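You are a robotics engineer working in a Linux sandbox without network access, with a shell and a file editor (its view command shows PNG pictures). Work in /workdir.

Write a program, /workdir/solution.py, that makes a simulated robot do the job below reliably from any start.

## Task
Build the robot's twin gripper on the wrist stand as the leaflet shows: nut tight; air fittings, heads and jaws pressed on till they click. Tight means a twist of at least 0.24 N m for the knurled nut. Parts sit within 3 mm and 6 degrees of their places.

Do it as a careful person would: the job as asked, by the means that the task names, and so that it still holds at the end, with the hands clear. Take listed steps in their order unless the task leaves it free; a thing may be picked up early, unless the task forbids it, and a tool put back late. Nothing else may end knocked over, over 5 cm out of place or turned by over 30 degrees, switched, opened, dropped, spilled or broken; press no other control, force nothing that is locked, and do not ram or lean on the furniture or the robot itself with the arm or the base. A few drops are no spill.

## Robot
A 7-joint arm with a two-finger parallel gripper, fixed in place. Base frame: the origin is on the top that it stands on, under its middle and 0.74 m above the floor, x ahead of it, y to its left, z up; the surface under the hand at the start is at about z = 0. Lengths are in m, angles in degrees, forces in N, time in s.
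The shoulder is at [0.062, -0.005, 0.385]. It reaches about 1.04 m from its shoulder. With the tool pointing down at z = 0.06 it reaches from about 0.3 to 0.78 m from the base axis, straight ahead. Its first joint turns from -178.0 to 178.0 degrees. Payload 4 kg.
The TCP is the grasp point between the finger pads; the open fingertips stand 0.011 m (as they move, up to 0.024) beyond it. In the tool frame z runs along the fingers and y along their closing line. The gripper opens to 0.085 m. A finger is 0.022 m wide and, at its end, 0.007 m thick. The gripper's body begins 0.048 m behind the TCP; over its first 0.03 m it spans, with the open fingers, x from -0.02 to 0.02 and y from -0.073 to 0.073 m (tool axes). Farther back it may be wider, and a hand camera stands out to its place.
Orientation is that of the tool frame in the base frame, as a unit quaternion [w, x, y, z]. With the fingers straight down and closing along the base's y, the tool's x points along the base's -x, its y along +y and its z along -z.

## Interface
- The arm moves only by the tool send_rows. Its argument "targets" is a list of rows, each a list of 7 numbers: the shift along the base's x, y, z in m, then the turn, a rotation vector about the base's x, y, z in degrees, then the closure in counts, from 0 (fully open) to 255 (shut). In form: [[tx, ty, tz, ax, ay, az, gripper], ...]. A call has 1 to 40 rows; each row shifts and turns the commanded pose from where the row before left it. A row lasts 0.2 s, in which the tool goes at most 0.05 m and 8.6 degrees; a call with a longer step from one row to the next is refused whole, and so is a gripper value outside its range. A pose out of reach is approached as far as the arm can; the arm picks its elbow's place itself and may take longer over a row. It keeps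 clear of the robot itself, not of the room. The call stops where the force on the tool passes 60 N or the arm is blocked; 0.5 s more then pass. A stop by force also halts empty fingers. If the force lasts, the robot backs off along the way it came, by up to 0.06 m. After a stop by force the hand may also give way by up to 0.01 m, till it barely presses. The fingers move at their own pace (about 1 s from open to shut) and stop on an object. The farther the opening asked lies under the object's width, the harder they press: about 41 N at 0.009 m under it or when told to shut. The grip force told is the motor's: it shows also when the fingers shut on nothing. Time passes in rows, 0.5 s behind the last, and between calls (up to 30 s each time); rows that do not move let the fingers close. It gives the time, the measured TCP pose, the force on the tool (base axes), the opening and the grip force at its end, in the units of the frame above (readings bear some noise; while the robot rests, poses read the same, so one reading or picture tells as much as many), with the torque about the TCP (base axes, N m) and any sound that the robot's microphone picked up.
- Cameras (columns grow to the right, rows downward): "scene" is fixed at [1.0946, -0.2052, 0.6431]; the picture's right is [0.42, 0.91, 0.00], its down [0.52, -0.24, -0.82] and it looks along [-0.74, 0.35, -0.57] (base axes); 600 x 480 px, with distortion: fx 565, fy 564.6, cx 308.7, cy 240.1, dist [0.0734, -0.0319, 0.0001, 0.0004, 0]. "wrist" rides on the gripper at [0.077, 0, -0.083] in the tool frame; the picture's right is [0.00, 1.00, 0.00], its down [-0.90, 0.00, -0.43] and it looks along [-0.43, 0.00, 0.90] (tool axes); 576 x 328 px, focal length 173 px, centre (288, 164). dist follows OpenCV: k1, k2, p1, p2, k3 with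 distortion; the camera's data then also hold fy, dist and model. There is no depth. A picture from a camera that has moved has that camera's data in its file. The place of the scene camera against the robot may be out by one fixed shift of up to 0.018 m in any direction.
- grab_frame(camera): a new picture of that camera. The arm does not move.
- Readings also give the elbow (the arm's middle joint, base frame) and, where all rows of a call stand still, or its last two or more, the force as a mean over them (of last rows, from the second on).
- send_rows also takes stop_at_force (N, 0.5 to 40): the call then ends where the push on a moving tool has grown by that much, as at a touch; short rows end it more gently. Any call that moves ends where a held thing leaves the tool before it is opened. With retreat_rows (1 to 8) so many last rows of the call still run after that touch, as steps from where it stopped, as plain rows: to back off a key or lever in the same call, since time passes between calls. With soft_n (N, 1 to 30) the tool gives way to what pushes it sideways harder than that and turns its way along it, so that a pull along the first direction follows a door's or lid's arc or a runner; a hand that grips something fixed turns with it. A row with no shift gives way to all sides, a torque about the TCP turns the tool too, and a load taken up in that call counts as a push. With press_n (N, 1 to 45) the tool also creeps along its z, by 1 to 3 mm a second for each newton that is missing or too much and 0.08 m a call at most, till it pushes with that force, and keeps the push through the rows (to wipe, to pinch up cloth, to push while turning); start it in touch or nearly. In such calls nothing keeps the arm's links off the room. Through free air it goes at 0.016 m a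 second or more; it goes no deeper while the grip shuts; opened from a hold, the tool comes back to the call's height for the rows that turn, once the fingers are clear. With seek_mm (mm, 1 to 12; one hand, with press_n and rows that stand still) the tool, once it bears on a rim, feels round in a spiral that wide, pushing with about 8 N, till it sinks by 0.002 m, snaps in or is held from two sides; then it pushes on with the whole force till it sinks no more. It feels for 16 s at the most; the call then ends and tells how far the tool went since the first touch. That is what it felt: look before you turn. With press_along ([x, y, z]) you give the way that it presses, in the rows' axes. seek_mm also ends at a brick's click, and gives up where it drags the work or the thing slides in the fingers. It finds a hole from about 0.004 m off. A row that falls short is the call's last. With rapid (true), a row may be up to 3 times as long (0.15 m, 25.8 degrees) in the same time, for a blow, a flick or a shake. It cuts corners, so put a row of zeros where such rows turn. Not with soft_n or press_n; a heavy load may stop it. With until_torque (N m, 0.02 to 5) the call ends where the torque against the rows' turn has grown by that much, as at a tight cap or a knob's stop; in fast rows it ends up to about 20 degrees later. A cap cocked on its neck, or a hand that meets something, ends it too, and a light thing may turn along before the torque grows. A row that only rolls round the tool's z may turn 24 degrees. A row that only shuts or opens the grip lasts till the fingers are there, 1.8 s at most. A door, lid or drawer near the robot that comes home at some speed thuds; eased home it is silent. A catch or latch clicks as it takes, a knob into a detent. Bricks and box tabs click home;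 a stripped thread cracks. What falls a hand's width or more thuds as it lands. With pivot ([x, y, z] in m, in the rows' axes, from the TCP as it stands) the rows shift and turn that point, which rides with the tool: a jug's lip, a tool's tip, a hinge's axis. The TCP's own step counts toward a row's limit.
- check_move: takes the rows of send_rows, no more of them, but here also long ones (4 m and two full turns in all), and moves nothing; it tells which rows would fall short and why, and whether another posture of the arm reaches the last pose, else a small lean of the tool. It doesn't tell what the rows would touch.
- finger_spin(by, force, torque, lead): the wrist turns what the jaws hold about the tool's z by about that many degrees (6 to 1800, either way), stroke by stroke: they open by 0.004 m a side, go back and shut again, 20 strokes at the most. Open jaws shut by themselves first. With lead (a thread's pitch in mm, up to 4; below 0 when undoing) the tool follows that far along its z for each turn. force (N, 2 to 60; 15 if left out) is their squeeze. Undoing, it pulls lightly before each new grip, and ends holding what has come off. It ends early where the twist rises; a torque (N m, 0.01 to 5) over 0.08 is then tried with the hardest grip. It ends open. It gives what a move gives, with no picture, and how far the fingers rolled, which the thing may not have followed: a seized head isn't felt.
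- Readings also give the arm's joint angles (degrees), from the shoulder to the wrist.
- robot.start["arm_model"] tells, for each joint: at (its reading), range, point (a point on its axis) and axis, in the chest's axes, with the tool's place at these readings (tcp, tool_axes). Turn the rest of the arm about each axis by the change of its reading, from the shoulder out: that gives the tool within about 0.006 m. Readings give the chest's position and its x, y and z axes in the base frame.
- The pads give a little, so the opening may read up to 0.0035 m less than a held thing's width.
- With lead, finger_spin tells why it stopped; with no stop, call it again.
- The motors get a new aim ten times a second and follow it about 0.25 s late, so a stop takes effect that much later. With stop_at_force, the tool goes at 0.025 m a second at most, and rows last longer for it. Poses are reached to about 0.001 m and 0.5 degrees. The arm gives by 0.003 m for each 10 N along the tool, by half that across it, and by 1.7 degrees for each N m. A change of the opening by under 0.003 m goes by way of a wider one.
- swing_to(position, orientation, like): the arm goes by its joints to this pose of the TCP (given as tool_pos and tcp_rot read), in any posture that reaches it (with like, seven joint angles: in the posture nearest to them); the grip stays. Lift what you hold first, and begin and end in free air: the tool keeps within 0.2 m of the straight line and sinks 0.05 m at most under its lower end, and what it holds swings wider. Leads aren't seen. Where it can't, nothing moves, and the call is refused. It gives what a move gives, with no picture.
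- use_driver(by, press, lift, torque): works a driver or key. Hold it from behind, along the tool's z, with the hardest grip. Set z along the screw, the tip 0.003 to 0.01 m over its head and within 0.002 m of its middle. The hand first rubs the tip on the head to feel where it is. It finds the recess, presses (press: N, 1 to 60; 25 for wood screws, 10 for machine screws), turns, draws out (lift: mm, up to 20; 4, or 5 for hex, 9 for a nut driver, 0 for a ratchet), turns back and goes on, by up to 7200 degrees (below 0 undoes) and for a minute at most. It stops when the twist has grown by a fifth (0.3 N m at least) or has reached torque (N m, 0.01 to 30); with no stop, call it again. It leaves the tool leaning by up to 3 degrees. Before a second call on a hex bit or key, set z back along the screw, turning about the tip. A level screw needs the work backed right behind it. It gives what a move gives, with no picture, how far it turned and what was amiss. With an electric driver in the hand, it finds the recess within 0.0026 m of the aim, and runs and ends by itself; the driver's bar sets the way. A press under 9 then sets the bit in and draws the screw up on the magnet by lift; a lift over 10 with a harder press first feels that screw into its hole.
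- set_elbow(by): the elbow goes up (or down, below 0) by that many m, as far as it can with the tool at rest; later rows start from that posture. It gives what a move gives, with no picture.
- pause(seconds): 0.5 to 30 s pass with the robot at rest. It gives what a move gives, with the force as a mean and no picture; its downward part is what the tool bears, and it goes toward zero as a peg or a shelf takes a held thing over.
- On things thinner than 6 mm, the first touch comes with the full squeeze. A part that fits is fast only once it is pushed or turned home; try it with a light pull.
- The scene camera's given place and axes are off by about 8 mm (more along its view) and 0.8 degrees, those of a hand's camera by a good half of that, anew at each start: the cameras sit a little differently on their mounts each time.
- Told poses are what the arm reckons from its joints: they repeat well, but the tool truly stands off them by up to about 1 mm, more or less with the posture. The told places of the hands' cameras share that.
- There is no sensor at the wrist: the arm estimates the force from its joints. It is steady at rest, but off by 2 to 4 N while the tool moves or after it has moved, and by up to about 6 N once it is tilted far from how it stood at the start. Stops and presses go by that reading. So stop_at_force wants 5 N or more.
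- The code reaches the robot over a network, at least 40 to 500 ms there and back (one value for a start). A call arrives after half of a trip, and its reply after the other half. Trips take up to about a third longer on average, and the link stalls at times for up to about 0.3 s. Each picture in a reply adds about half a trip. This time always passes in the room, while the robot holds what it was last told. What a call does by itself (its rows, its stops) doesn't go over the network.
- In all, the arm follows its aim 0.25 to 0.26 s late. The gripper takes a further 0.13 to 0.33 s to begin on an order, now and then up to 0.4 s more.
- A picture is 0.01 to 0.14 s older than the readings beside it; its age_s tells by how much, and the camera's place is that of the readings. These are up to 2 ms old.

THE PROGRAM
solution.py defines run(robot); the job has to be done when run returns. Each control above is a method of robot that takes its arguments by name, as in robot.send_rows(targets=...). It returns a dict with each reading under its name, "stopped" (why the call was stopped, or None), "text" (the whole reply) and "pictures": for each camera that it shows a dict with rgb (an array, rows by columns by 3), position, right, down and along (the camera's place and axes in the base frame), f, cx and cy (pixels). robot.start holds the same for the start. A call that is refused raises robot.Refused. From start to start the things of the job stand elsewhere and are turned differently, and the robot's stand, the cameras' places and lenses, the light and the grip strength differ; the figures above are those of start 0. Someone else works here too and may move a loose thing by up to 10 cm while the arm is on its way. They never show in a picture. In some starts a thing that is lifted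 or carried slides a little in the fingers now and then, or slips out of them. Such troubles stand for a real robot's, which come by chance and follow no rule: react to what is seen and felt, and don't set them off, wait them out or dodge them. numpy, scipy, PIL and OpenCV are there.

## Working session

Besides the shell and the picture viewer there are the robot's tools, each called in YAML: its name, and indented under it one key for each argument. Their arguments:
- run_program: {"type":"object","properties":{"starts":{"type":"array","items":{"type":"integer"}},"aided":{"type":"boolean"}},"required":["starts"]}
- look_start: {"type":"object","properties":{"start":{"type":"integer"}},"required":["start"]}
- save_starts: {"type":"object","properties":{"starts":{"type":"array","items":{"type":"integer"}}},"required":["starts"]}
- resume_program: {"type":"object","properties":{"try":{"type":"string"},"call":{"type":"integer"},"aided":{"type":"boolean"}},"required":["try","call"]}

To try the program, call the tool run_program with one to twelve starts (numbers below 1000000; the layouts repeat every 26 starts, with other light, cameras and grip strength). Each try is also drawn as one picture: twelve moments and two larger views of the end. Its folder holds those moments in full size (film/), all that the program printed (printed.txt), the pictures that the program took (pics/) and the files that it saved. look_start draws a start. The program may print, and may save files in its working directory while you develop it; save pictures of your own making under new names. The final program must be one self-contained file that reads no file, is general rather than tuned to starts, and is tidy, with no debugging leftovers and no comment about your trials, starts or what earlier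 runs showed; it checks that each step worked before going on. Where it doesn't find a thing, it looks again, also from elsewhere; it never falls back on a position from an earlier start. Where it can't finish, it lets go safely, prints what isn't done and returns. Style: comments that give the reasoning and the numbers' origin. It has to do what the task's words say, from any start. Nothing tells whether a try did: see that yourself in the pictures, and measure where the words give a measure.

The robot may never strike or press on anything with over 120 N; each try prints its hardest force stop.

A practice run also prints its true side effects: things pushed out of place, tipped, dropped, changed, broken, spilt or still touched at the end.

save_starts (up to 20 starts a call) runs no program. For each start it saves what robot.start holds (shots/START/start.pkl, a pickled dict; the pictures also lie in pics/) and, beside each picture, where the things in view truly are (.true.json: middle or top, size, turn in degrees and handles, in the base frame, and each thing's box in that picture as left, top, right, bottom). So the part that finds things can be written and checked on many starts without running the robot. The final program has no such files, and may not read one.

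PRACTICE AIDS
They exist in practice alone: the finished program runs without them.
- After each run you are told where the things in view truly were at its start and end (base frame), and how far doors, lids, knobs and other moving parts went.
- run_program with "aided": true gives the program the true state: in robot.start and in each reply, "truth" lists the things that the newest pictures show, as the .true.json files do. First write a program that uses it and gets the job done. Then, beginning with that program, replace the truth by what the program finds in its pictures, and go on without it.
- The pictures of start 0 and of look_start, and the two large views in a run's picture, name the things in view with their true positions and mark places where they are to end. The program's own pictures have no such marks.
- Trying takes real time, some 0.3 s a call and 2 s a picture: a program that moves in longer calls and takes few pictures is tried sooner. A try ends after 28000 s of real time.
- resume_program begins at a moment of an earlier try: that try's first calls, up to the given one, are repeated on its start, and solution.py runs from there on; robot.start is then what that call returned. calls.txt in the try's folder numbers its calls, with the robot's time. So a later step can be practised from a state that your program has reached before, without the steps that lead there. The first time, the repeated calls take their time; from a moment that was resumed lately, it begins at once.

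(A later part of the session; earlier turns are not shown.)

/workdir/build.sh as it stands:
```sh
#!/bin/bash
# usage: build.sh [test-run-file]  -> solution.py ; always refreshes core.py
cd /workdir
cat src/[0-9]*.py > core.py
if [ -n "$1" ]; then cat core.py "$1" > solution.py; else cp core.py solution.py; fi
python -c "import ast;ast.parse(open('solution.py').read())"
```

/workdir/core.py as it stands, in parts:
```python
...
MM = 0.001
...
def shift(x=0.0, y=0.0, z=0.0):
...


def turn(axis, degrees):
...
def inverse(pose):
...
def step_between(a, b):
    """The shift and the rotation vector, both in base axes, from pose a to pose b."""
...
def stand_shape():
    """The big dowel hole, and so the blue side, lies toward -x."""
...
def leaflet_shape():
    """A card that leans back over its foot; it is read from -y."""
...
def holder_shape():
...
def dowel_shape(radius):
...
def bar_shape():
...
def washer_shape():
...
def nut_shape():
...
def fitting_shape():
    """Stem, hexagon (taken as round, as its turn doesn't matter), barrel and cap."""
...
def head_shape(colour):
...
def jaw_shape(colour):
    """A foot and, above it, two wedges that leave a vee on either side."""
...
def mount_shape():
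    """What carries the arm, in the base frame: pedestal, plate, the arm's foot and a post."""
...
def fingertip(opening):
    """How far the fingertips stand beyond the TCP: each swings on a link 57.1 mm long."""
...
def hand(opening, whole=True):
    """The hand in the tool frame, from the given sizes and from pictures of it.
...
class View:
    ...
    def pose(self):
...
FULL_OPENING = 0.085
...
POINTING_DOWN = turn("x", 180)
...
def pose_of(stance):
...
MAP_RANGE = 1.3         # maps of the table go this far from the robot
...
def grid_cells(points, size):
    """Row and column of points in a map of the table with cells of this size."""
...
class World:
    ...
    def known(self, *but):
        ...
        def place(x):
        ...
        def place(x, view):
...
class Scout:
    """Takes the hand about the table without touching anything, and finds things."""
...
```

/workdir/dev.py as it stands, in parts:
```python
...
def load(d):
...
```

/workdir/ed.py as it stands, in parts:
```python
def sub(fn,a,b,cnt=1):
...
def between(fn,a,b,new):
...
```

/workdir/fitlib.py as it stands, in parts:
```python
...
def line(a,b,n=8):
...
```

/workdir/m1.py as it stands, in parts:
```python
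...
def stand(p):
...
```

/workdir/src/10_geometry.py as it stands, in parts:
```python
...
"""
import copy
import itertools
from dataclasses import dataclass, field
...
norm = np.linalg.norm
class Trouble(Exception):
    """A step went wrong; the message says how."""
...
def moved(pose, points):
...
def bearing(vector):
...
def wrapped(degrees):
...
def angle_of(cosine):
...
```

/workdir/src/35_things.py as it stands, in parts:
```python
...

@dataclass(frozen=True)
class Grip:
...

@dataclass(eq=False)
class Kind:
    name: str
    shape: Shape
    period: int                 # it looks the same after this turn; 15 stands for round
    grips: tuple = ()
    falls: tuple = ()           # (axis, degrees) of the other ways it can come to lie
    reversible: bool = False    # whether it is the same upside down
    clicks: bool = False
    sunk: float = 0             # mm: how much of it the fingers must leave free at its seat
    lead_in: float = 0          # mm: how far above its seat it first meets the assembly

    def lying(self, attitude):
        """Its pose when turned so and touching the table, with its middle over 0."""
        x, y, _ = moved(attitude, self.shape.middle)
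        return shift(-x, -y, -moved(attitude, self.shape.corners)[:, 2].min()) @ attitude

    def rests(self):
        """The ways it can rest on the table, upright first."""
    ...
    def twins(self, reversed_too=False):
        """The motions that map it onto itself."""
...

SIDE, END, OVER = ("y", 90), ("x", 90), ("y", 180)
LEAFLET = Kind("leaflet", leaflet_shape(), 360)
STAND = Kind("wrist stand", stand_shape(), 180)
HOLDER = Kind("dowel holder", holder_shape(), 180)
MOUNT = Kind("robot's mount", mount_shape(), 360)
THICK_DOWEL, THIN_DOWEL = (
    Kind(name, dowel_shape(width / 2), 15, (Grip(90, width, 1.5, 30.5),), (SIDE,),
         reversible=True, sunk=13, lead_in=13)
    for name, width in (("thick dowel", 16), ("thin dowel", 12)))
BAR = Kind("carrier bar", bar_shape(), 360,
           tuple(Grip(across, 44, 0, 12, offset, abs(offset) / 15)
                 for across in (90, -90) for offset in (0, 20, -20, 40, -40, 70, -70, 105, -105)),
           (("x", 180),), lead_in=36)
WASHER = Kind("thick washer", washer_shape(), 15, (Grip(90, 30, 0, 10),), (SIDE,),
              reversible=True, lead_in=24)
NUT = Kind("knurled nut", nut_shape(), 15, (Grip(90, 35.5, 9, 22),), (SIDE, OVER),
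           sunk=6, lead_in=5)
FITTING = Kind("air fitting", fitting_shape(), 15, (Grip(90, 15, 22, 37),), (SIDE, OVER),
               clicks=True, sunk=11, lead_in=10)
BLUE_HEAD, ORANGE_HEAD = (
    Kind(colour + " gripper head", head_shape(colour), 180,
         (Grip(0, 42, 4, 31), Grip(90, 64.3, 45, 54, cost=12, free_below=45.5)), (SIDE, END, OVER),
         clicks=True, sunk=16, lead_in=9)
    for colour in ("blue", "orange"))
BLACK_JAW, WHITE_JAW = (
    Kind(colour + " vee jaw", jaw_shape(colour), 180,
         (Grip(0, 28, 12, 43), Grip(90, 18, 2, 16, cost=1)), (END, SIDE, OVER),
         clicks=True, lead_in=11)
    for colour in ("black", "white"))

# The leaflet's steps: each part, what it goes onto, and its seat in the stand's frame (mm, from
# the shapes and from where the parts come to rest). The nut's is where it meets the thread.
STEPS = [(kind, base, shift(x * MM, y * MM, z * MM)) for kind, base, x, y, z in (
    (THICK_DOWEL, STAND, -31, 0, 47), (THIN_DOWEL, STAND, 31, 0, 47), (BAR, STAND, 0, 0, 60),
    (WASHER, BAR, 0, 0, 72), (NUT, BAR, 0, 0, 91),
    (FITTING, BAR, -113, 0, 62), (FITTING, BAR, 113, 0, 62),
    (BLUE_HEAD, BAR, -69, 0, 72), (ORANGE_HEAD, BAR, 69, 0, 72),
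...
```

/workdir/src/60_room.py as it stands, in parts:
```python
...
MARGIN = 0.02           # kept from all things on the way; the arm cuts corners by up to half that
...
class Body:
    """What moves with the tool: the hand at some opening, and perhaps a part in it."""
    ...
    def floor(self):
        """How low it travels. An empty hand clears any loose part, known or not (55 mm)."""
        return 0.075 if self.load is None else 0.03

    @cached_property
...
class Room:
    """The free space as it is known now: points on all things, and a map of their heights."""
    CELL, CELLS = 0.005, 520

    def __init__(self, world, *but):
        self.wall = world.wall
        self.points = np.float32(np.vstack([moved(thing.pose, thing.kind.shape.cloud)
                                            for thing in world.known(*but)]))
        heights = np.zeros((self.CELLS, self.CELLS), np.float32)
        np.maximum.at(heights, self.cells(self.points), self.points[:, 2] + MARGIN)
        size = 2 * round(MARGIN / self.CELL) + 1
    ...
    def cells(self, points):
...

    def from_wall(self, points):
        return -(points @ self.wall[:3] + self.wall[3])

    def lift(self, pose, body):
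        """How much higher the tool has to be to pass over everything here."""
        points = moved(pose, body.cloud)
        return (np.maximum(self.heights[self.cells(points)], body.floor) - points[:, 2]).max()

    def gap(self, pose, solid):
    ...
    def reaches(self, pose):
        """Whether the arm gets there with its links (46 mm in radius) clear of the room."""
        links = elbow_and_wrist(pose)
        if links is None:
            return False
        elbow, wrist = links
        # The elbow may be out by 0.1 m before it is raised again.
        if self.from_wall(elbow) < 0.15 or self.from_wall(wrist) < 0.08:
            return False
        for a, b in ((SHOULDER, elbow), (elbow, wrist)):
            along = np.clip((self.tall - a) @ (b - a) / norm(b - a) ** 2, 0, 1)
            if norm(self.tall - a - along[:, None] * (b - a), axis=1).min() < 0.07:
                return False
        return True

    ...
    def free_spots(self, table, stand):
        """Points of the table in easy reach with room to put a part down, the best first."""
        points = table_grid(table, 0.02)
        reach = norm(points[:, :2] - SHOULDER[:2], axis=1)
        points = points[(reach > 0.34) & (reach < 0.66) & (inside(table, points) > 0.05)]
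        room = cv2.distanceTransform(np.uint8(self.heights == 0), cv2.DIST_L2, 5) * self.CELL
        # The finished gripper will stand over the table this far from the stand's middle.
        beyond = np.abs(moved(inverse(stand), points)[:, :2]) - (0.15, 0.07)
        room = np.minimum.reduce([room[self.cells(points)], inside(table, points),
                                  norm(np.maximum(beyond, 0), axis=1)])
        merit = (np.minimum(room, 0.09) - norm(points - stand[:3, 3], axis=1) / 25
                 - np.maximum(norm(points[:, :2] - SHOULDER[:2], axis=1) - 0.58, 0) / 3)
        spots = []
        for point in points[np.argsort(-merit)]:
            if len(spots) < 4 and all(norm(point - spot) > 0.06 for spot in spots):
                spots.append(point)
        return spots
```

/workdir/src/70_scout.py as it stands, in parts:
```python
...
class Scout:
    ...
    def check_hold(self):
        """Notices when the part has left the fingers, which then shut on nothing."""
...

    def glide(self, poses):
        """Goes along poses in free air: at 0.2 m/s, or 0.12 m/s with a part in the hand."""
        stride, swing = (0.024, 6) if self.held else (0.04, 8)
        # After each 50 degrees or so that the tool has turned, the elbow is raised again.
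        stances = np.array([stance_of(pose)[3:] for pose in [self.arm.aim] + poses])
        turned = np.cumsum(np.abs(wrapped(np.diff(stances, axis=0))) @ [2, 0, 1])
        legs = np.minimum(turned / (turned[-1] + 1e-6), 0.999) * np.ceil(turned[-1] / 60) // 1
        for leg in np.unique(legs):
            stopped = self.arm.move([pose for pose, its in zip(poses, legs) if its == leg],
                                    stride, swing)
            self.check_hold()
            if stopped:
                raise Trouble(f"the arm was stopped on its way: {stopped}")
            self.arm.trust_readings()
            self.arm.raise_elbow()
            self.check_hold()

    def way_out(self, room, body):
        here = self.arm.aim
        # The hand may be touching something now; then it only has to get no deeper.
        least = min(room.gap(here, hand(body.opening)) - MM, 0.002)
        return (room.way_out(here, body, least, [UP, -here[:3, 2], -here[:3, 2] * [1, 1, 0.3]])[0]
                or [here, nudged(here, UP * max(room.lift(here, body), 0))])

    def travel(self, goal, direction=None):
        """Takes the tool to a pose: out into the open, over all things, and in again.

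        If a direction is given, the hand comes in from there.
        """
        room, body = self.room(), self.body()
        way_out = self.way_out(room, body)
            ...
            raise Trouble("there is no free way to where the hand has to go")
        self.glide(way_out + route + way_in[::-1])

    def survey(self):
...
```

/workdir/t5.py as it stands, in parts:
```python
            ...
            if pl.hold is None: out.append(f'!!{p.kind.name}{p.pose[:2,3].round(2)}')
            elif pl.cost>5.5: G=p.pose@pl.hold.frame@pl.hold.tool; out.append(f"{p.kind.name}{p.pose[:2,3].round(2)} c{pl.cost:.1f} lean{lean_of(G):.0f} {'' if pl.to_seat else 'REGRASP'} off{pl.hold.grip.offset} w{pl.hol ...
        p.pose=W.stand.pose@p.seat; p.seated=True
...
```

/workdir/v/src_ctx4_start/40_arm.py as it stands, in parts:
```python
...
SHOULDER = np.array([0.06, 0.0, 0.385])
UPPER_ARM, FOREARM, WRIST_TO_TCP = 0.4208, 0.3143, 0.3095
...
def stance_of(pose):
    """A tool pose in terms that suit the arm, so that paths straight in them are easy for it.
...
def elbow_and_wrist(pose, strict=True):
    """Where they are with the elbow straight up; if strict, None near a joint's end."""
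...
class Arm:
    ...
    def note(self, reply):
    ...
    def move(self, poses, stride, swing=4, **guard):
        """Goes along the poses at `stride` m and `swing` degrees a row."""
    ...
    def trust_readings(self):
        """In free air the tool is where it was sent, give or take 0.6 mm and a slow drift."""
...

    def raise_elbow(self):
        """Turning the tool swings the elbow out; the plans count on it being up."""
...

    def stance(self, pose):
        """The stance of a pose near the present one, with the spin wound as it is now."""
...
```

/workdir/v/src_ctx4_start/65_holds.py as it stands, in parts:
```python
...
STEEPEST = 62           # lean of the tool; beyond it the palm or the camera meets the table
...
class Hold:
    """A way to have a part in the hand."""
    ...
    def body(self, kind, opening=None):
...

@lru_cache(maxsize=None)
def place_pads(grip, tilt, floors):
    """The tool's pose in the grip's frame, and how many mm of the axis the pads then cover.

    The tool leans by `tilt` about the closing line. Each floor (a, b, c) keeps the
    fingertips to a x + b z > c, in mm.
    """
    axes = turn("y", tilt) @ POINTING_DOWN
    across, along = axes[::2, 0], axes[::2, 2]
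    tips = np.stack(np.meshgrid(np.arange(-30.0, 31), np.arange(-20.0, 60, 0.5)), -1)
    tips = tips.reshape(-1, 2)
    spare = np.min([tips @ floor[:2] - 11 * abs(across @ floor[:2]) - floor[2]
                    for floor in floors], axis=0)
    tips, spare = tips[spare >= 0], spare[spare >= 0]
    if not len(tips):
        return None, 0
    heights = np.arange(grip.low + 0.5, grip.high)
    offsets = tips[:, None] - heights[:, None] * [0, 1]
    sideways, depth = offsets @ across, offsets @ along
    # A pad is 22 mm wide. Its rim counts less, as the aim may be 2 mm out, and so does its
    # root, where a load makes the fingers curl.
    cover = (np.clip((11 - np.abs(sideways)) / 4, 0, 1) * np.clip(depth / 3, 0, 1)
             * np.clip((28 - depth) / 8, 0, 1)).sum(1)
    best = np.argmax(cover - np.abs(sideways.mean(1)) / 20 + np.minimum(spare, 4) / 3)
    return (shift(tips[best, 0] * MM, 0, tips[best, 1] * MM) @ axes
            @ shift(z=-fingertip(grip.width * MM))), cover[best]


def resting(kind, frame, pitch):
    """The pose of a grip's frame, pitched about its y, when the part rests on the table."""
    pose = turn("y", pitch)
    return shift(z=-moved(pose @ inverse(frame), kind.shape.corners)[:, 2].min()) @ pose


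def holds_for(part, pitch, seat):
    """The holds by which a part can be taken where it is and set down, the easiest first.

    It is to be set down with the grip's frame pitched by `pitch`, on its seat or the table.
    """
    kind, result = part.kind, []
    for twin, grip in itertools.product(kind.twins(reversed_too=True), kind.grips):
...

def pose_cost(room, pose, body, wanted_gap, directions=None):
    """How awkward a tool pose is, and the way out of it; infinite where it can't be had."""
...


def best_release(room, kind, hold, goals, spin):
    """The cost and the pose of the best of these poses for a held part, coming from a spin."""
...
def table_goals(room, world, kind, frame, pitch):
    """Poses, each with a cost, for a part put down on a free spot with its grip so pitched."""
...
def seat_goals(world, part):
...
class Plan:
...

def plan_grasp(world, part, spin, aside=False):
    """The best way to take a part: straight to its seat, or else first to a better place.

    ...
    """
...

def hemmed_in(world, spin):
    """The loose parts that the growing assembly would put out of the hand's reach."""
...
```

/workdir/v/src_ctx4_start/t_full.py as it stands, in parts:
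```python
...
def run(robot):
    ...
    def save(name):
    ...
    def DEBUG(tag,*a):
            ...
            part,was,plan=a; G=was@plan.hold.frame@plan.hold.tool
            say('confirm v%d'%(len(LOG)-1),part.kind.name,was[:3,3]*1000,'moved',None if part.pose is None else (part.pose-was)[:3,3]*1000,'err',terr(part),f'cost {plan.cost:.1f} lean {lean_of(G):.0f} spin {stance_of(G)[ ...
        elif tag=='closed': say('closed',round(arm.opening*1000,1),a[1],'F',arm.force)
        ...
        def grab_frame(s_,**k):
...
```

```bash
cd /workdir && cp -r src v/src_ctx5_start && cat > /tmp/e1.py <<'EOF'
from ed import *
# ---- posture guard
between('40_arm.py','    def raise_elbow(self):','    def stance(self, pose):','''    def mend_posture(self):
        """Turning the tool swings the elbow out, or winds up the wrist where that is straight.

        The plans count on the elbow being up and on the fifth joint being near 0.
        """
        elbow, wrist = elbow_and_wrist(self.pose, strict=False)
        for _ in range(3):
            # With the wrist straight, raising the elbow would wind it up all the more.
            if norm(self.elbow - elbow) > (0.05 if abs(self.joints[5]) > 20 else 0.1):
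                self.note(self.robot.set_elbow(by=0.3))
        heading, _, _, lean_x, lean_y, spin = self.stance(self.pose)
        if abs(self.joints[4]) > 60 + abs(lean_x):
            pitch = angle_of((elbow - SHOULDER)[2] / UPPER_ARM)
            bend = angle_of((elbow - SHOULDER) @ (wrist - elbow) / UPPER_ARM / FOREARM)
            like = heading, pitch, 0, bend, 0, 180 - pitch - bend + lean_y, spin
            quaternion = np.roll(Rotation.from_matrix(self.pose[:3, :3]).as_quat(), 1)
            with contextlib.suppress(self.robot.Refused):
                self.note(self.robot.swing_to(position=self.pose[:3, 3].tolist(),
                                              orientation=quaternion.tolist(),
                                              like=[*map(float, like)]))
                self.aim = self.pose

''')
sub('10_geometry.py','import copy\n','import contextlib\nimport copy\n')
between('70_scout.py','    def glide(self, poses):','    def way_out(self','''    def glide(self, poses, in_the_open=True):
        """Goes along poses in free air: at 0.2 m/s, or 0.12 m/s with a part in the hand."""
        stride, swing = (0.024, 6) if self.held else (0.04, 8)
        # After each 50 degrees or so that the tool has turned, the posture is mended.
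        stances = np.array([stance_of(pose)[3:] for pose in [self.arm.aim] + poses])
        turned = np.cumsum(np.abs(wrapped(np.diff(stances, axis=0))) @ [2, 0, 1])
        legs = np.minimum(turned / (turned[-1] + 1e-6), 0.999) * np.ceil(turned[-1] / 60) // 1
        for leg in np.unique(legs):
            stopped = self.arm.move([pose for pose, its in zip(poses, legs) if its == leg],
                                    stride, swing)
            self.check_hold()
            if stopped:
                raise Trouble(f"the arm was stopped on its way: {stopped}")
            self.arm.trust_readings()
            if in_the_open:
                self.arm.mend_posture()
                self.check_hold()

''')
sub('70_scout.py','''        self.glide(way_out + route + way_in[::-1])
''','''        self.glide(way_out + route)
        if len(way_in) > 1:
            self.glide(way_in[::-1], in_the_open=False)
''')
sub('70_scout.py','self.arm.raise_elbow()','self.arm.mend_posture()')
sub('60_room.py','''        """How low it travels. An empty hand clears any loose part, known or not (55 mm)."""
        return 0.075 if self.load is None else 0.03
''','''        """How low it travels: over any loose part (55 mm), even one that has been moved."""
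        return 0.075 if self.load is None else 0.065
''')
EOF
python /tmp/e1.py && ./build.sh && cat > /tmp/v1.py <<'EOF'
from dev import *
ims=[]
for n,name in ((133,'carrier bar'),(137,'carrier bar')):
    W,V,L=load(n); b=W.parts[2]; print(n,b.pose[:3,3],bearing(b.pose[:,0]),'stand',W.stand.pose[:2,3],'wall',W.wall)
    im=Image.new('RGB',(600,600),'white'); D=ImageDraw.Draw(im)
    f=lambda p:(300-p[1]*600,450-p[0]*600)
    D.polygon([f(p) for p in W.table_corners],outline='green')
    for t in W.known():
        for h in t.kind.shape.hulls:
            c=moved(t.pose,h.points)[:,:2]; c=c[ConvexHull(c).vertices]; D.polygon([f(p) for p in c],outline='red' if t is b else 'black')
    ims.append(im)
o=Image.new('RGB',(1200,600)); [o.paste(im,(600*i,0)) for i,im in enumerate(ims)]; o.save('v/a.png')
EOF
export OMP_NUM_THREADS=1; PYTHONPATH=. python /tmp/v1.py
```

```text
Traceback (most recent call last):
  File "/tmp/v1.py", line 1, in <module>
    from dev import *
  File "/workdir/dev.py", line 1, in <module>
    from tools import *
  File "/workdir/tools.py", line 1, in <module>
    import numpy as np, pickle, cv2
ModuleNotFoundError: No module named 'cv2'
```

View /workdir/v/a.png

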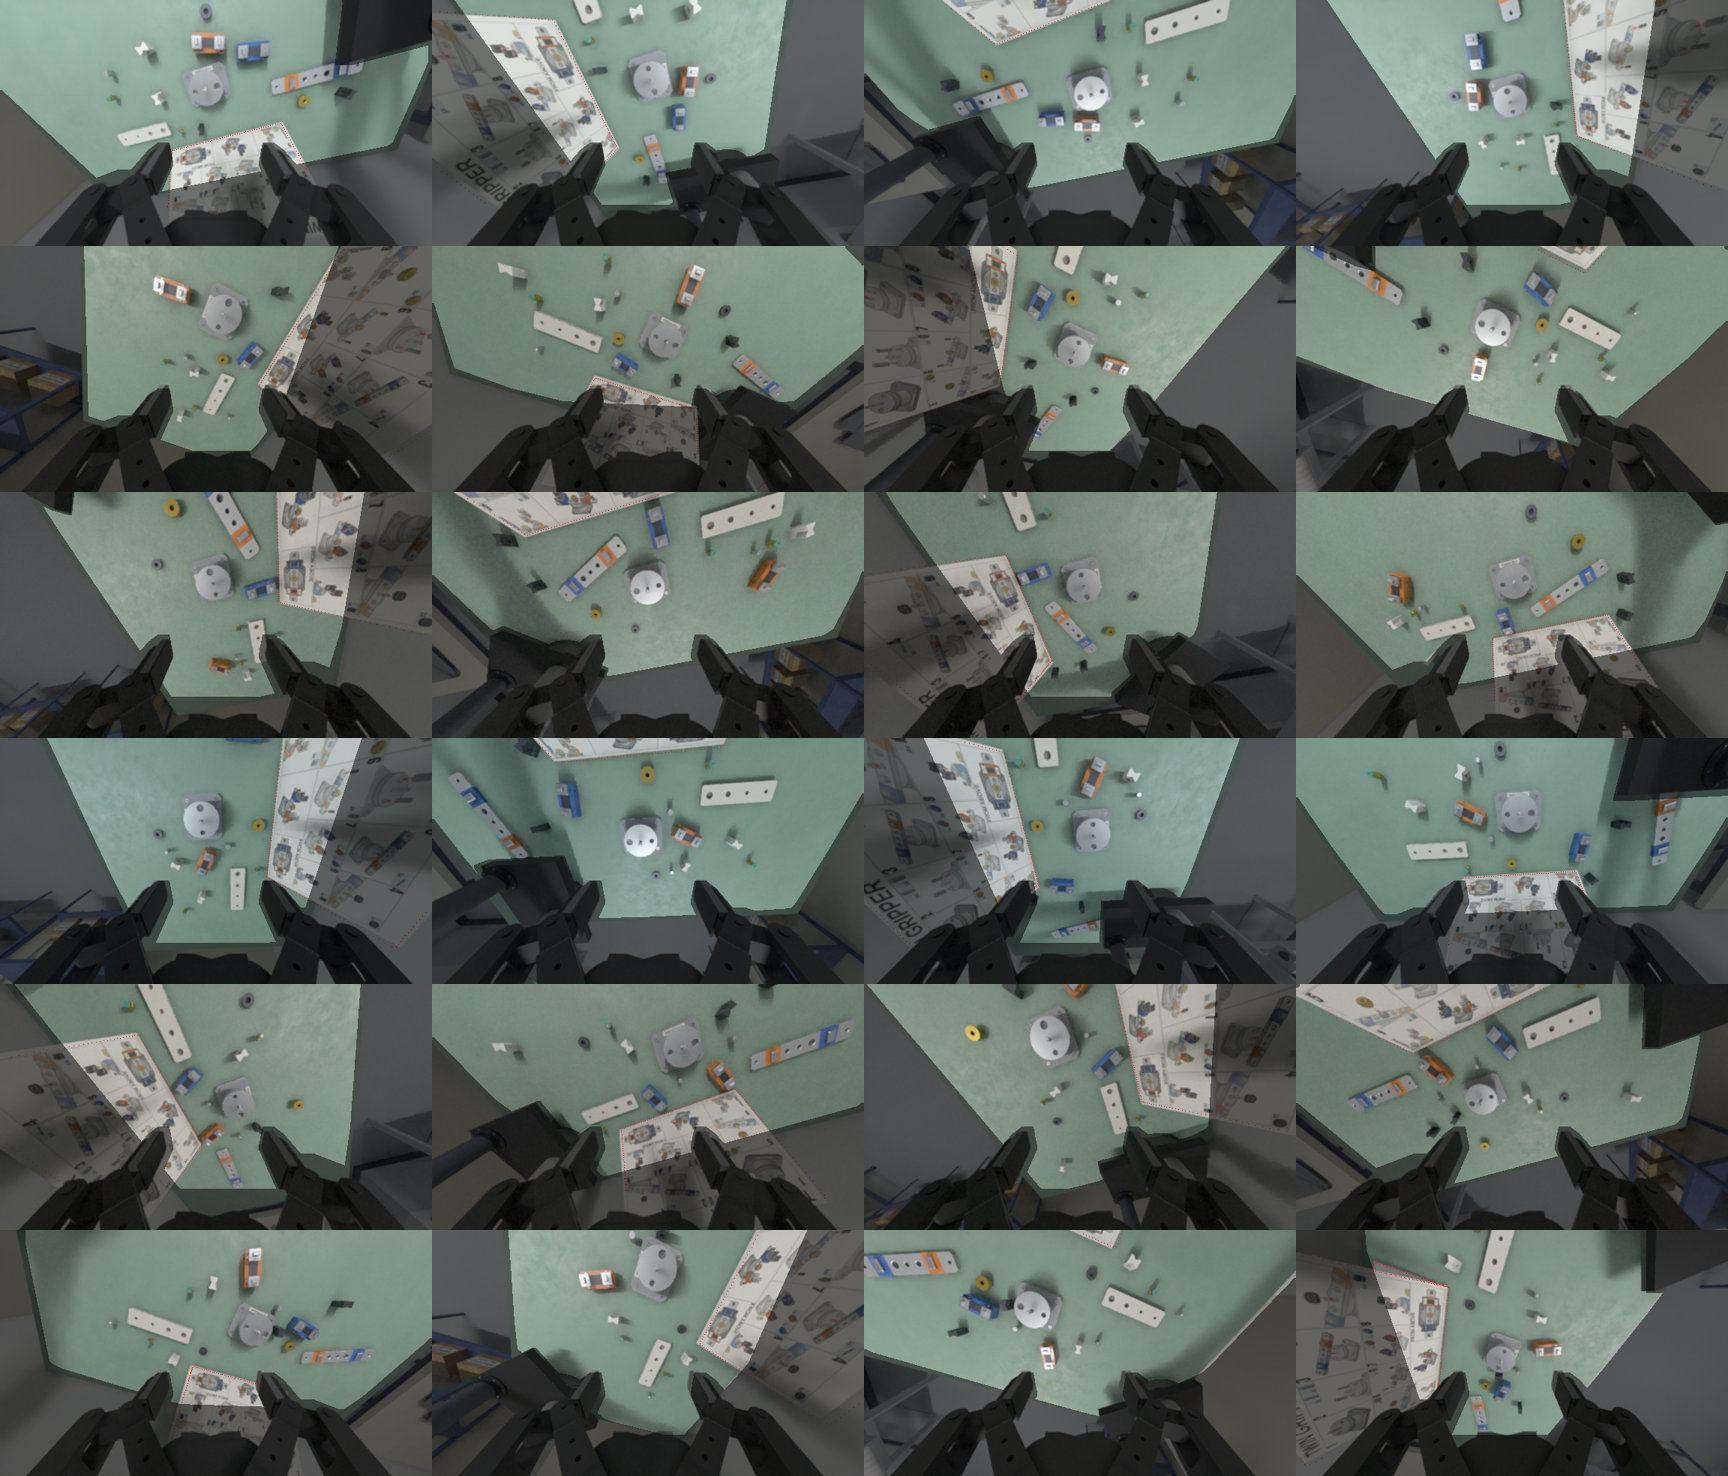

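```bash
cd /workdir && export OMP_NUM_THREADS=1; python - < /tmp/v1.py
```

```text
133 [ 0.0139 -0.1654  0.0001] -11.383352022611277 stand [ 0.3998 -0.1548] wall [-0.0551  0.9985  0.     -0.2505]
137 [-0.0912  0.3172  0.0001] -73.42810654614733 stand [0.3501 0.245 ] wall [-0.0202  0.9998  0.     -0.6619]
```

View /workdir/v/a.png

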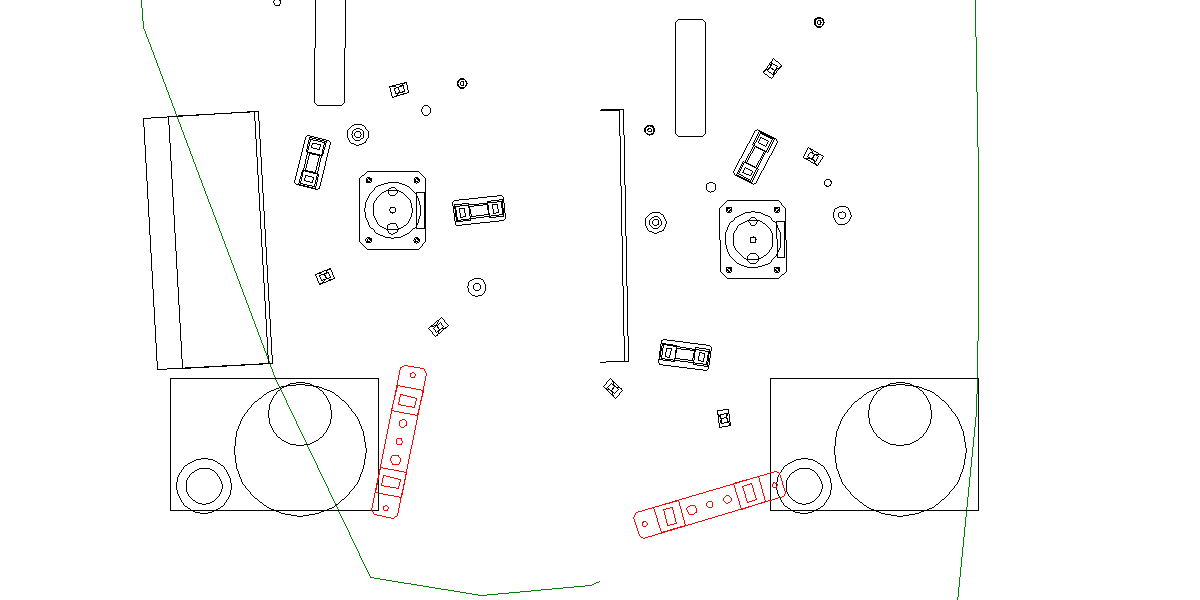

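```bash
cd /workdir && cat > src/t_post.py <<'EOF'


def run(robot):
    np.set_printoptions(precision=3,suppress=True,linewidth=200)
    s=Scout(robot); arm=s.arm
    def go(goal):
        start=arm.stance(arm.aim); s.glide([pose_of(start+(np.array(goal)-start)*k) for k in np.linspace(0,1,30)])
    go([60,0.42,0.33,0,0,0]); go([85,0.42,0.33,0,0,0]); go([85,0.38,0.2,0,0,0])
    def clear():
        a,b=SHOULDER[:2],arm.elbow[:2]; p=np.array([-.06,.16]); t=np.clip((p-a)@(b-a)/norm(b-a)**2,0,1); return round(norm(a+t*(b-a)-p),3)
    for h in (95,105,115,125,135):
        t=pose_of([h,0.38,0.2,0,0,0]); r=robot.check_move(targets=[[*map(float,np.concatenate(step_between(arm.aim,t))),0]])
        print(h,r['text'][:400])
    for h in range(90,126,5):
        st=arm.move([pose_of([h,0.38,0.2,0,0,0])],0.01)
        print(h,st,arm.elbow,clear(),np.round(arm.joints),arm.force)
        if st: print(arm.text); break
    robot.grab_frame(camera='scene')
    arm.note(robot.set_elbow(by=-0.05)); print('down',arm.elbow,clear(),np.round(arm.joints),arm.text[-200:])
    arm.note(robot.set_elbow(by=0.3)); print('up',arm.elbow,clear(),np.round(arm.joints),arm.text[-200:])
EOF
./build.sh src/t_post.py
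```

```text
(no output)
```

run_program:
  starts: [137]
  aided: true

```text
start 137: the program ran to its end; ended at 33 s after 22 calls; force stops 0; side effects: none; picture: runs/019_start137/film.png
truly, at the start (base frame, m): thick dowel middle [0.438, 0.315, 0.016], turned -134.0 degrees; thin dowel middle [0.444, 0.121, 0.016], turned 103.0 degrees; carrier bar middle [-0.091, 0.318, 0.011], turned -73.0 degrees; thick washer middle [0.391, 0.097, 0.005], turned -72.0 degrees; knurled nut middle [0.379, 0.407, 0.011], turned -120.0 degrees; air fitting middle [0.712, 0.135, 0.019], turned 30.0 degrees; air fitting middle [0.533, 0.418, 0.019], turned 157.0 degrees; blue gripper head middle [0.159, 0.359, 0.028], turned 172.0 degrees; black vee jaw middle [0.103, 0.479, 0.022], turned -135.0 degrees; black vee jaw middle [0.054, 0.294, 0.022], turned 8.0 degrees; orange gripper head middle [0.488, 0.241, 0.028], turned 62.0 degrees; white vee jaw middle [0.634, 0.212, 0.022], turned 144.0 degrees; white vee jaw middle [0.488, 0.145, 0.022], turned -120.0 degrees
truly, at the end (base frame, m): thick dowel middle [0.438, 0.315, 0.016], turned -134.0 degrees; thin dowel middle [0.444, 0.121, 0.016], turned 103.0 degrees; carrier bar middle [-0.091, 0.318, 0.011], turned -73.0 degrees; thick washer middle [0.391, 0.097, 0.005], turned -72.0 degrees; knurled nut middle [0.379, 0.407, 0.011], turned -120.0 degrees; air fitting middle [0.712, 0.135, 0.019], turned 30.0 degrees; air fitting middle [0.533, 0.418, 0.019], turned 157.0 degrees; blue gripper head middle [0.159, 0.359, 0.028], turned 172.0 degrees; black vee jaw middle [0.103, 0.479, 0.022], turned -135.0 degrees; black vee jaw middle [0.054, 0.294, 0.022], turned 8.0 degrees; orange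 gripper head middle [0.488, 0.241, 0.028], turned 62.0 degrees; white vee jaw middle [0.634, 0.212, 0.022], turned 144.0 degrees; white vee jaw middle [0.488, 0.145, 0.022], turned -120.0 degrees
95 every row is in reach
105 every row is in reach
115 every row is in reach
125 every row is in reach
135 every row is in reach
90 None [0.105 0.191 0.757] 0.153 [ 78.  28. -16. 116.  12.  38. -12.] [ 0.8 -1.5 -0.5]
95 None [0.091 0.195 0.756] 0.143 [ 82.  28. -17. 116.  13.  38. -13.] [1.1 0.7 0.4]
100 None [0.078 0.198 0.756] 0.134 [ 86.  28. -18. 116.  14.  38. -14.] [ 2.2 -1.4  0.8]
105 None [0.064 0.2   0.755] 0.123 [ 91.  29. -20. 116.  15.  38. -15.] [ 1.7 -0.1 -0.1]
110 None [0.056 0.204 0.753] 0.117 [ 93.  29. -23. 115.  18.  39. -18.] [ 1.3 -0.1 -2. ]
115 None [0.053 0.212 0.748] 0.115 [ 94.  31. -30. 115.  23.  40. -22.] [ 0.6 -0.9 -0.6]
120 None [0.054 0.224 0.741] 0.116 [ 93.  33. -38. 115.  30.  42. -29.] [ 1.8 -0.2 -1. ]
125 None [0.048 0.235 0.734] 0.112 [ 95.  35. -43. 115.  34.  44. -34.] [-0.1 -1.4 -0.2]
down [0.099 0.289 0.688] 0.14 [ 84.  45. -64. 115.  51.  54. -49.] : 0.1
joint angles: [84.0, 44.7, -63.5, 114.6, 50.8, 54.5, -49.4]
elbow: [0.099, 0.289, 0.688]
chest position: [0.0001, -0.0001, 0.3847]
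chest axes: [[1.0, 0.0, 0.0], [0.0, 1.0, 0.0], [0.0, 0.0, 1.0]]
up [0.051 0.237 0.732] 0.114 [ 94.  35. -44. 115.  35.  44. -34.] 2, -34.5]
elbow: [0.0509, 0.2371, 0.732]
out of reach, approached as far as the arm can: row 1
chest position: [0.0001, -0.0001, 0.3847]
chest axes: [[1.0, 0.0, 0.0], [0.0, 1.0, 0.0], [0.0, 0.0, 1.0]]
```

```bash
cd /workdir && cat > /tmp/e2.py <<'EOF'
from ed import *
between('35_things.py','@dataclass(frozen=True)','@dataclass(eq=False)\nclass Kind','''@dataclass(eq=False)
class Grip:
    """A way to hold a part. In the grip's own frame the pads close along y, on the z axis."""
    frame: np.ndarray       # in the part's frame
    width: float            # in mm, like the heights
    low: float              # the stretch of the axis that the pads can bear on
    high: float
    cost: float = 0         # how much worse than the best way it holds
    free_below: float = -99     # the fingers stay above this height, where the part is wider


def end_grips(length, reach, rolls=(0,)):
    """Grips by the two ends. They can't stand a fallen part up, but get it out of a corner."""
    return tuple(Grip(shift(z=length / 2 * MM) @ turn("z", roll) @ turn("x", side),
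                      length, -reach, reach) for side in (90, -90) for roll in rolls)


''')
between('35_things.py','SIDE, END, OVER =','# The leaflet\'s steps','''SIDE, END, OVER = ("y", 90), ("x", 90), ("y", 180)
ALONG_X, ALONG_Y = turn("z", -90), np.eye(4)        # the closing line, in the part's frame
LEAFLET = Kind("leaflet", leaflet_shape(), 360)
STAND = Kind("wrist stand", stand_shape(), 180)
HOLDER = Kind("dowel holder", holder_shape(), 180)
MOUNT = Kind("robot's mount", mount_shape(), 360)
THICK_DOWEL, THIN_DOWEL = (
    Kind(name, dowel_shape(width / 2), 15,
         (Grip(ALONG_Y, width, 1.5, 30.5), end_grips(32, width / 2 - 1)[0]), (SIDE,),
         reversible=True, sunk=13, lead_in=13)
    for name, width in (("thick dowel", 16), ("thin dowel", 12)))
BAR = Kind("carrier bar", bar_shape(), 360,
           tuple(Grip(shift(offset * MM) @ turn("z", side), 44, 0, 12, abs(offset) / 15)
                 for side in (0, 180) for offset in (0, 20, -20, 40, -40, 70, -70, 105, -105)),
           (("x", 180),), lead_in=36)
WASHER = Kind("thick washer", washer_shape(), 15, (Grip(ALONG_Y, 30, 0, 10), end_grips(10, 14)[0]),
              (SIDE,), reversible=True, lead_in=24)
NUT = Kind("knurled nut", nut_shape(), 15, (Grip(ALONG_Y, 35.5, 9, 22), *end_grips(22, 10)),
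           (SIDE, OVER), sunk=6, lead_in=5)
# The fingers close on a fitting's cap or on its hexagon, which is 15 to 18 mm across.
FITTING = Kind("air fitting", fitting_shape(), 15,
               (Grip(ALONG_Y, 16.5, 22, 37), *end_grips(37, 3)), (SIDE, OVER),
               clicks=True, sunk=11, lead_in=10)
BLUE_HEAD, ORANGE_HEAD = (
    Kind(colour + " gripper head", head_shape(colour), 180,
         (Grip(ALONG_X, 42, 4, 31), Grip(ALONG_Y, 64.3, 45, 54, cost=8, free_below=45.5)),
         (SIDE, END, OVER), clicks=True, sunk=16, lead_in=9)
    for colour in ("blue", "orange"))
BLACK_JAW, WHITE_JAW = (
    Kind(colour + " vee jaw", jaw_shape(colour), 180,
         (Grip(ALONG_X, 28, 12, 43), Grip(ALONG_Y, 18, 2, 16, cost=1),
          *(Grip(shift(x * MM), 18, 2, 43, cost=3) for x in (-12, 12)), *end_grips(44, 8, (0, 90))),
         (END, SIDE, OVER), clicks=True, lead_in=11)
    for colour in ("black", "white"))

''')
# room
between('60_room.py','    CELL, CELLS =','    def from_wall','''    CELL = 0.005

    def __init__(self, world, *but):
        self.wall = world.wall
        self.points = np.float32(np.vstack([moved(thing.pose, thing.kind.shape.cloud)
                                            for thing in world.known(*but)]))
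        heights = np.zeros((round(2 * MAP_RANGE / self.CELL),) * 2, np.float32)
        np.maximum.at(heights, grid_cells(self.points, self.CELL), self.points[:, 2] + MARGIN)
        size = 2 * round(MARGIN / self.CELL) + 1
        self.heights = cv2.dilate(heights, cv2.getStructuringElement(cv2.MORPH_ELLIPSE,
                                                                     (size, size)))
        # The arm keeps its links clear of its own mount, but it doesn't know of the leaflet.
        card = moved(world.leaflet.pose, LEAFLET.shape.cloud)
        self.tall = card[card[:, 2] > 0.15][::9]

''')
sub('60_room.py','''        return (np.maximum(self.heights[self.cells(points)], body.floor) - points[:, 2]).max()
''','''        heights = self.heights[grid_cells(points, self.CELL)]
        return (np.maximum(heights, body.floor) - points[:, 2]).max()
''')
sub('60_room.py','room[self.cells(points)]','room[grid_cells(points, self.CELL)]')
sub('60_room.py','''        elbow, wrist = links
        # The elbow may be out by 0.1 m before it is raised again.
        if self.from_wall(elbow) < 0.15 or self.from_wall(wrist) < 0.08:
            return False
''','''        elbow, wrist = links
        # The elbow may be out by 0.1 m before it is raised again; behind the robot is its post.
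        if (self.from_wall(elbow) < 0.15 or self.from_wall(wrist) < 0.08
                or abs(bearing(wrist - SHOULDER)) > 130):
            return False
''')
between('65_holds.py','@lru_cache(maxsize=None)\ndef place_pads','def pose_cost','''@lru_cache(maxsize=None)
def place_pads(grip, tilt, floors):
    """The best few poses of the tool in the grip's frame, each with how poorly it holds.

    The tool leans by `tilt` about the closing line. Each floor (a, b, c) keeps the
    fingertips to a x + b z > c, in mm.
    """
    axes = turn("y", tilt) @ POINTING_DOWN
    across, along = axes[::2, 0], axes[::2, 2]
    tips = np.stack(np.meshgrid(np.arange(-30.0, 31), np.arange(-30.0, 60, 0.5)), -1)
    tips = tips.reshape(-1, 2)
    spare = np.min([tips @ floor[:2] - 11 * abs(across @ floor[:2]) - floor[2]
                    for floor in floors], axis=0)
    tips, spare = tips[spare >= 0], spare[spare >= 0]
    heights = np.arange(grip.low + 0.5, grip.high)
    sideways, depth = ((tips @ axis)[:, None] - heights * axis[1] for axis in (across, along))
    # A pad is 22 mm wide. Its rim counts less, as the aim may be 2 mm out, and so does its
    # root, where a load makes the fingers curl. This gives how many mm of the axis it covers.
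    cover = (np.clip((11 - np.abs(sideways)) / 4, 0, 1) * np.clip(depth / 3, 0, 1)
             * np.clip((28 - depth) / 8, 0, 1)).sum(1)
    merit = (cover - np.abs(sideways.mean(1)) / 20 + np.minimum(spare, 4) / 3) * (cover > 3)
    result = []
    while len(result) < 5 and merit.max(initial=0) > 0:
        best = merit.argmax()
        result.append((shift(tips[best, 0] * MM, 0, tips[best, 1] * MM) @ axes
                       @ shift(z=-fingertip(grip.width * MM)), 8 / cover[best] + len(result)))
        merit[norm(tips - tips[best], axis=1) < 6] = 0
    return result


def resting(kind, frame, pitch):
    """The pose of a grip's frame, pitched about its y, when the part rests on the table."""
    pose = turn("y", pitch)
    return shift(z=-moved(pose @ inverse(frame), kind.shape.corners)[:, 2].min()) @ pose


def holds_for(part, grip, pitch, seat):
    """The holds by which a part can be taken where it is and set down, the easiest first.

    It is to be set down with the grip's frame pitched by `pitch`, on its seat or the table.
    """
    kind, result = part.kind, []
    ground = max(moved(part.pose, kind.shape.corners)[:, 2].min(), 0)
    tilts = np.arange(-180, 180, 5)
    pointing = np.array([(turn("y", tilt) @ POINTING_DOWN)[:3, 2] for tilt in tilts])
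    for twin in kind.twins(reversed_too=True):
        frame = twin @ grip.frame
        here, there = shift(z=-ground) @ part.pose @ frame, resting(kind, frame, pitch)
        # On a closing line steeper than 35 degrees, one finger would have to go under it.
        if abs(here[2, 1]) > 0.57 or (grip.frame[2, 2] < 0.5 and here[2, 2] < 0.8):
            continue
        floors = [(0, 1, max(kind.sunk + 2, grip.free_below) if seat else grip.free_below)]
        for pose in (here, there):
            low = 1.5 - pose[2, 3] / MM + abs(pose[2, 1]) * (grip.width / 2 + 15)
            floors.append((round(pose[2, 0], 2), round(pose[2, 2], 2), round(low, 1)))
        leans = angle_of(-pointing @ np.transpose([here[2, :3], there[2, :3]]))
        for tilt, lean in zip(tilts, leans):
            if lean.max() <= STEEPEST and not (seat and lean[1] > 40):
                # The push on the seat asks more of a grip, and of a leaning tool, than the table.
                cost = grip.cost * (1 + seat) + ((lean / (40, 20 if seat else 40)) ** 2).sum()
                result += [Hold(grip, frame, tool, cost + poor)
                           for tool, poor in place_pads(grip, int(tilt), tuple(floors))]
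    return sorted(result, key=lambda hold: hold.cost)


''')
between('65_holds.py','def plan_grasp','def hemmed_in','''def ends_for(part, aside):
    """What may be done with a part in one go, the best first: (detour, grip, pitch).

    A detour by the table costs 6, and as much again for each that must follow it.
    """
    kind, ends = part.kind, []
    for grip, pitch in itertools.product(kind.grips, (0, 90, -90, 180)):
        upright = round((turn("y", pitch) @ inverse(grip.frame))[2, 2])
        if upright == 1 and not aside:
            ends.append((0, grip, pitch))
        if pitch == 0 or (grip.frame[2, 2] > 0.5 and SIDE in kind.falls):
            ends.append((12 - 6 * upright, grip, pitch))
    return sorted(ends, key=lambda end: end[0] + end[1].cost)


def plan_grasp(world, part, spin, aside=False):
    """The best way to take a part: straight to its seat, or else first to a better place.

    With `aside` it is only to be put on a free spot.
    """
    kind, best = part.kind, Plan(np.inf)
    with_it, without = Room(world), Room(world, part)
    for detour, grip, pitch in ends_for(part, aside):
        releases = {}
        for hold in holds_for(part, grip, pitch, not detour) if detour < best.cost else ():
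            pose = part.pose @ hold.frame @ hold.tool
            cost = detour + hold.cost + abs(stance_of(pose)[5] - spin) / 400 + sum(
                4 for tried in part.tries if norm(step_between(tried, pose)[1]) < 20)
            # All twins of a hold end alike, so the release is worked out once for them.
            key = hold.tool.round(4).tobytes()
            if cost + releases.get(key, 0) >= best.cost:
                continue
            # The fingers come in 8 mm from the part on either side, or 4 mm in a tight spot.
            options = []
            for spare, wanted_gap, extra in ((0.016, 0.006, 0), (0.008, 0.005, 1)):
                opening = min(grip.width * MM + spare, FULL_OPENING)
                awkward, way = pose_cost(with_it, pose, Body(opening), wanted_gap)
                options.append((cost + awkward + extra, opening, way))
                if awkward < 2:
                    break
            cost, opening, way = min(options, key=lambda option: option[0])
            if cost >= best.cost:
                continue
            if key not in releases:
                goals = (table_goals(without, world, kind, hold.frame, pitch) if detour
                         else seat_goals(world, part))
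                releases[key] = best_release(without, kind, hold, goals, 0)[0]
            if cost + releases[key] < best.cost and without.way_out(pose, hold.body(kind))[0]:
                back = (way[-1] - way[0])[:3, 3]
                best = Plan(cost + releases[key], hold, opening, back / norm(back), pitch,
                            not detour)
    return best


''')
EOF
python /tmp/e2.py && ./build.sh && sed -i 's/off{pl.hold.grip.offset}/off{pl.hold.grip.frame[0,3]*1000:.0f}/' t5.py && sed -i 's/off{plan.hold.grip.offset}/off{plan.hold.grip.frame[0,3]*1000:.0f} pitch {plan.pitch}/' src/t_full.py && export OMP_NUM_THREADS=1 && (python t5.py 130 131 132 133 134 135 136 > /tmp/a.txt 2>&1 & python t5.py 015_start137 138 139 140 141 142 143 > /tmp/b.txt 2>&1; wait; cat /tmp/a.txt /tmp/b.txt); ls -d runs/*137
```

```text
130 7.1 s; [8s] ASIDE [('blue gripper head', [0.31, 0.14], 7)]
131 9.9 s; [115s] ASIDE [('air fitting', [0.6, 0.25], 7)]; thin dowel[0.89 0.24] c6.0 lean35  off0 w12; air fitting[0.89 0.43] c10.3 lean50 REGRASP off0 w16.5
132 15.3 s; [12s] ASIDE []; blue gripper head[0.16 0.13] c11.8 lean55 REGRASP off0 w42; black vee jaw[0.2  0.29] c7.3 lean25  off0 w18
133 10.7 s; [3s] ASIDE []; carrier bar[ 0.01 -0.17] c16.9 lean20 REGRASP off105 w44
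134 6.7 s; [2s] ASIDE []; orange gripper head[ 0.79 -0.47] c19.5 lean40 REGRASP off0 w64.3; white vee jaw[ 0.89 -0.31] c8.7 lean35  off0 w18
135 24.8 s; [14s] ASIDE []; carrier bar[0.1  0.27] c10.5 lean30  off-40 w44; orange gripper head[0.92 0.15] c20.2 lean40 REGRASP off0 w64.3; white vee jaw[0.88 0.25] c9.4 lean35  off0 w18; white vee jaw[0.5  0.19] c8.1 lean30  off0 w18
136 7.1 s; [2s] ASIDE []; white vee jaw[ 0.88 -0.24] c7.5 lean30  off0 w18
015_start137 7.6 s; [29s] ASIDE [('orange gripper head', [0.49, 0.24], 7)]
138 19.2 s; [23s] ASIDE [('black vee jaw', [0.25, 0.24], 7)]
139 8.9 s; [3s] ASIDE []; carrier bar[0.72 0.7 ] c12.5 lean55 REGRASP off0 w44; white vee jaw[0.22 0.08] c6.6 lean20  off0 w18
140 10.6 s; [19s] ASIDE [('black vee jaw', [0.67, 0.25], 7)]
141 8.4 s; [6s] ASIDE [('black vee jaw', [0.21, 0.11], 7)]
142 8.5 s; [72s] ASIDE [('black vee jaw', [0.35, 0.03], 7), ('white vee jaw', [0.61, 0.05], 6)]; air fitting[0.96 0.07] c6.2 lean35  off0 w16.5; orange gripper head[ 0.93 -0.14] c5.9 lean35  off0 w42; white vee jaw[0.16 0.34] c6.5 lean15  off0 w18
143 7.4 s; [11s] ASIDE [('black vee jaw', [0.13, 0.19], 10)]
runs/015_start137
runs/019_start137
```

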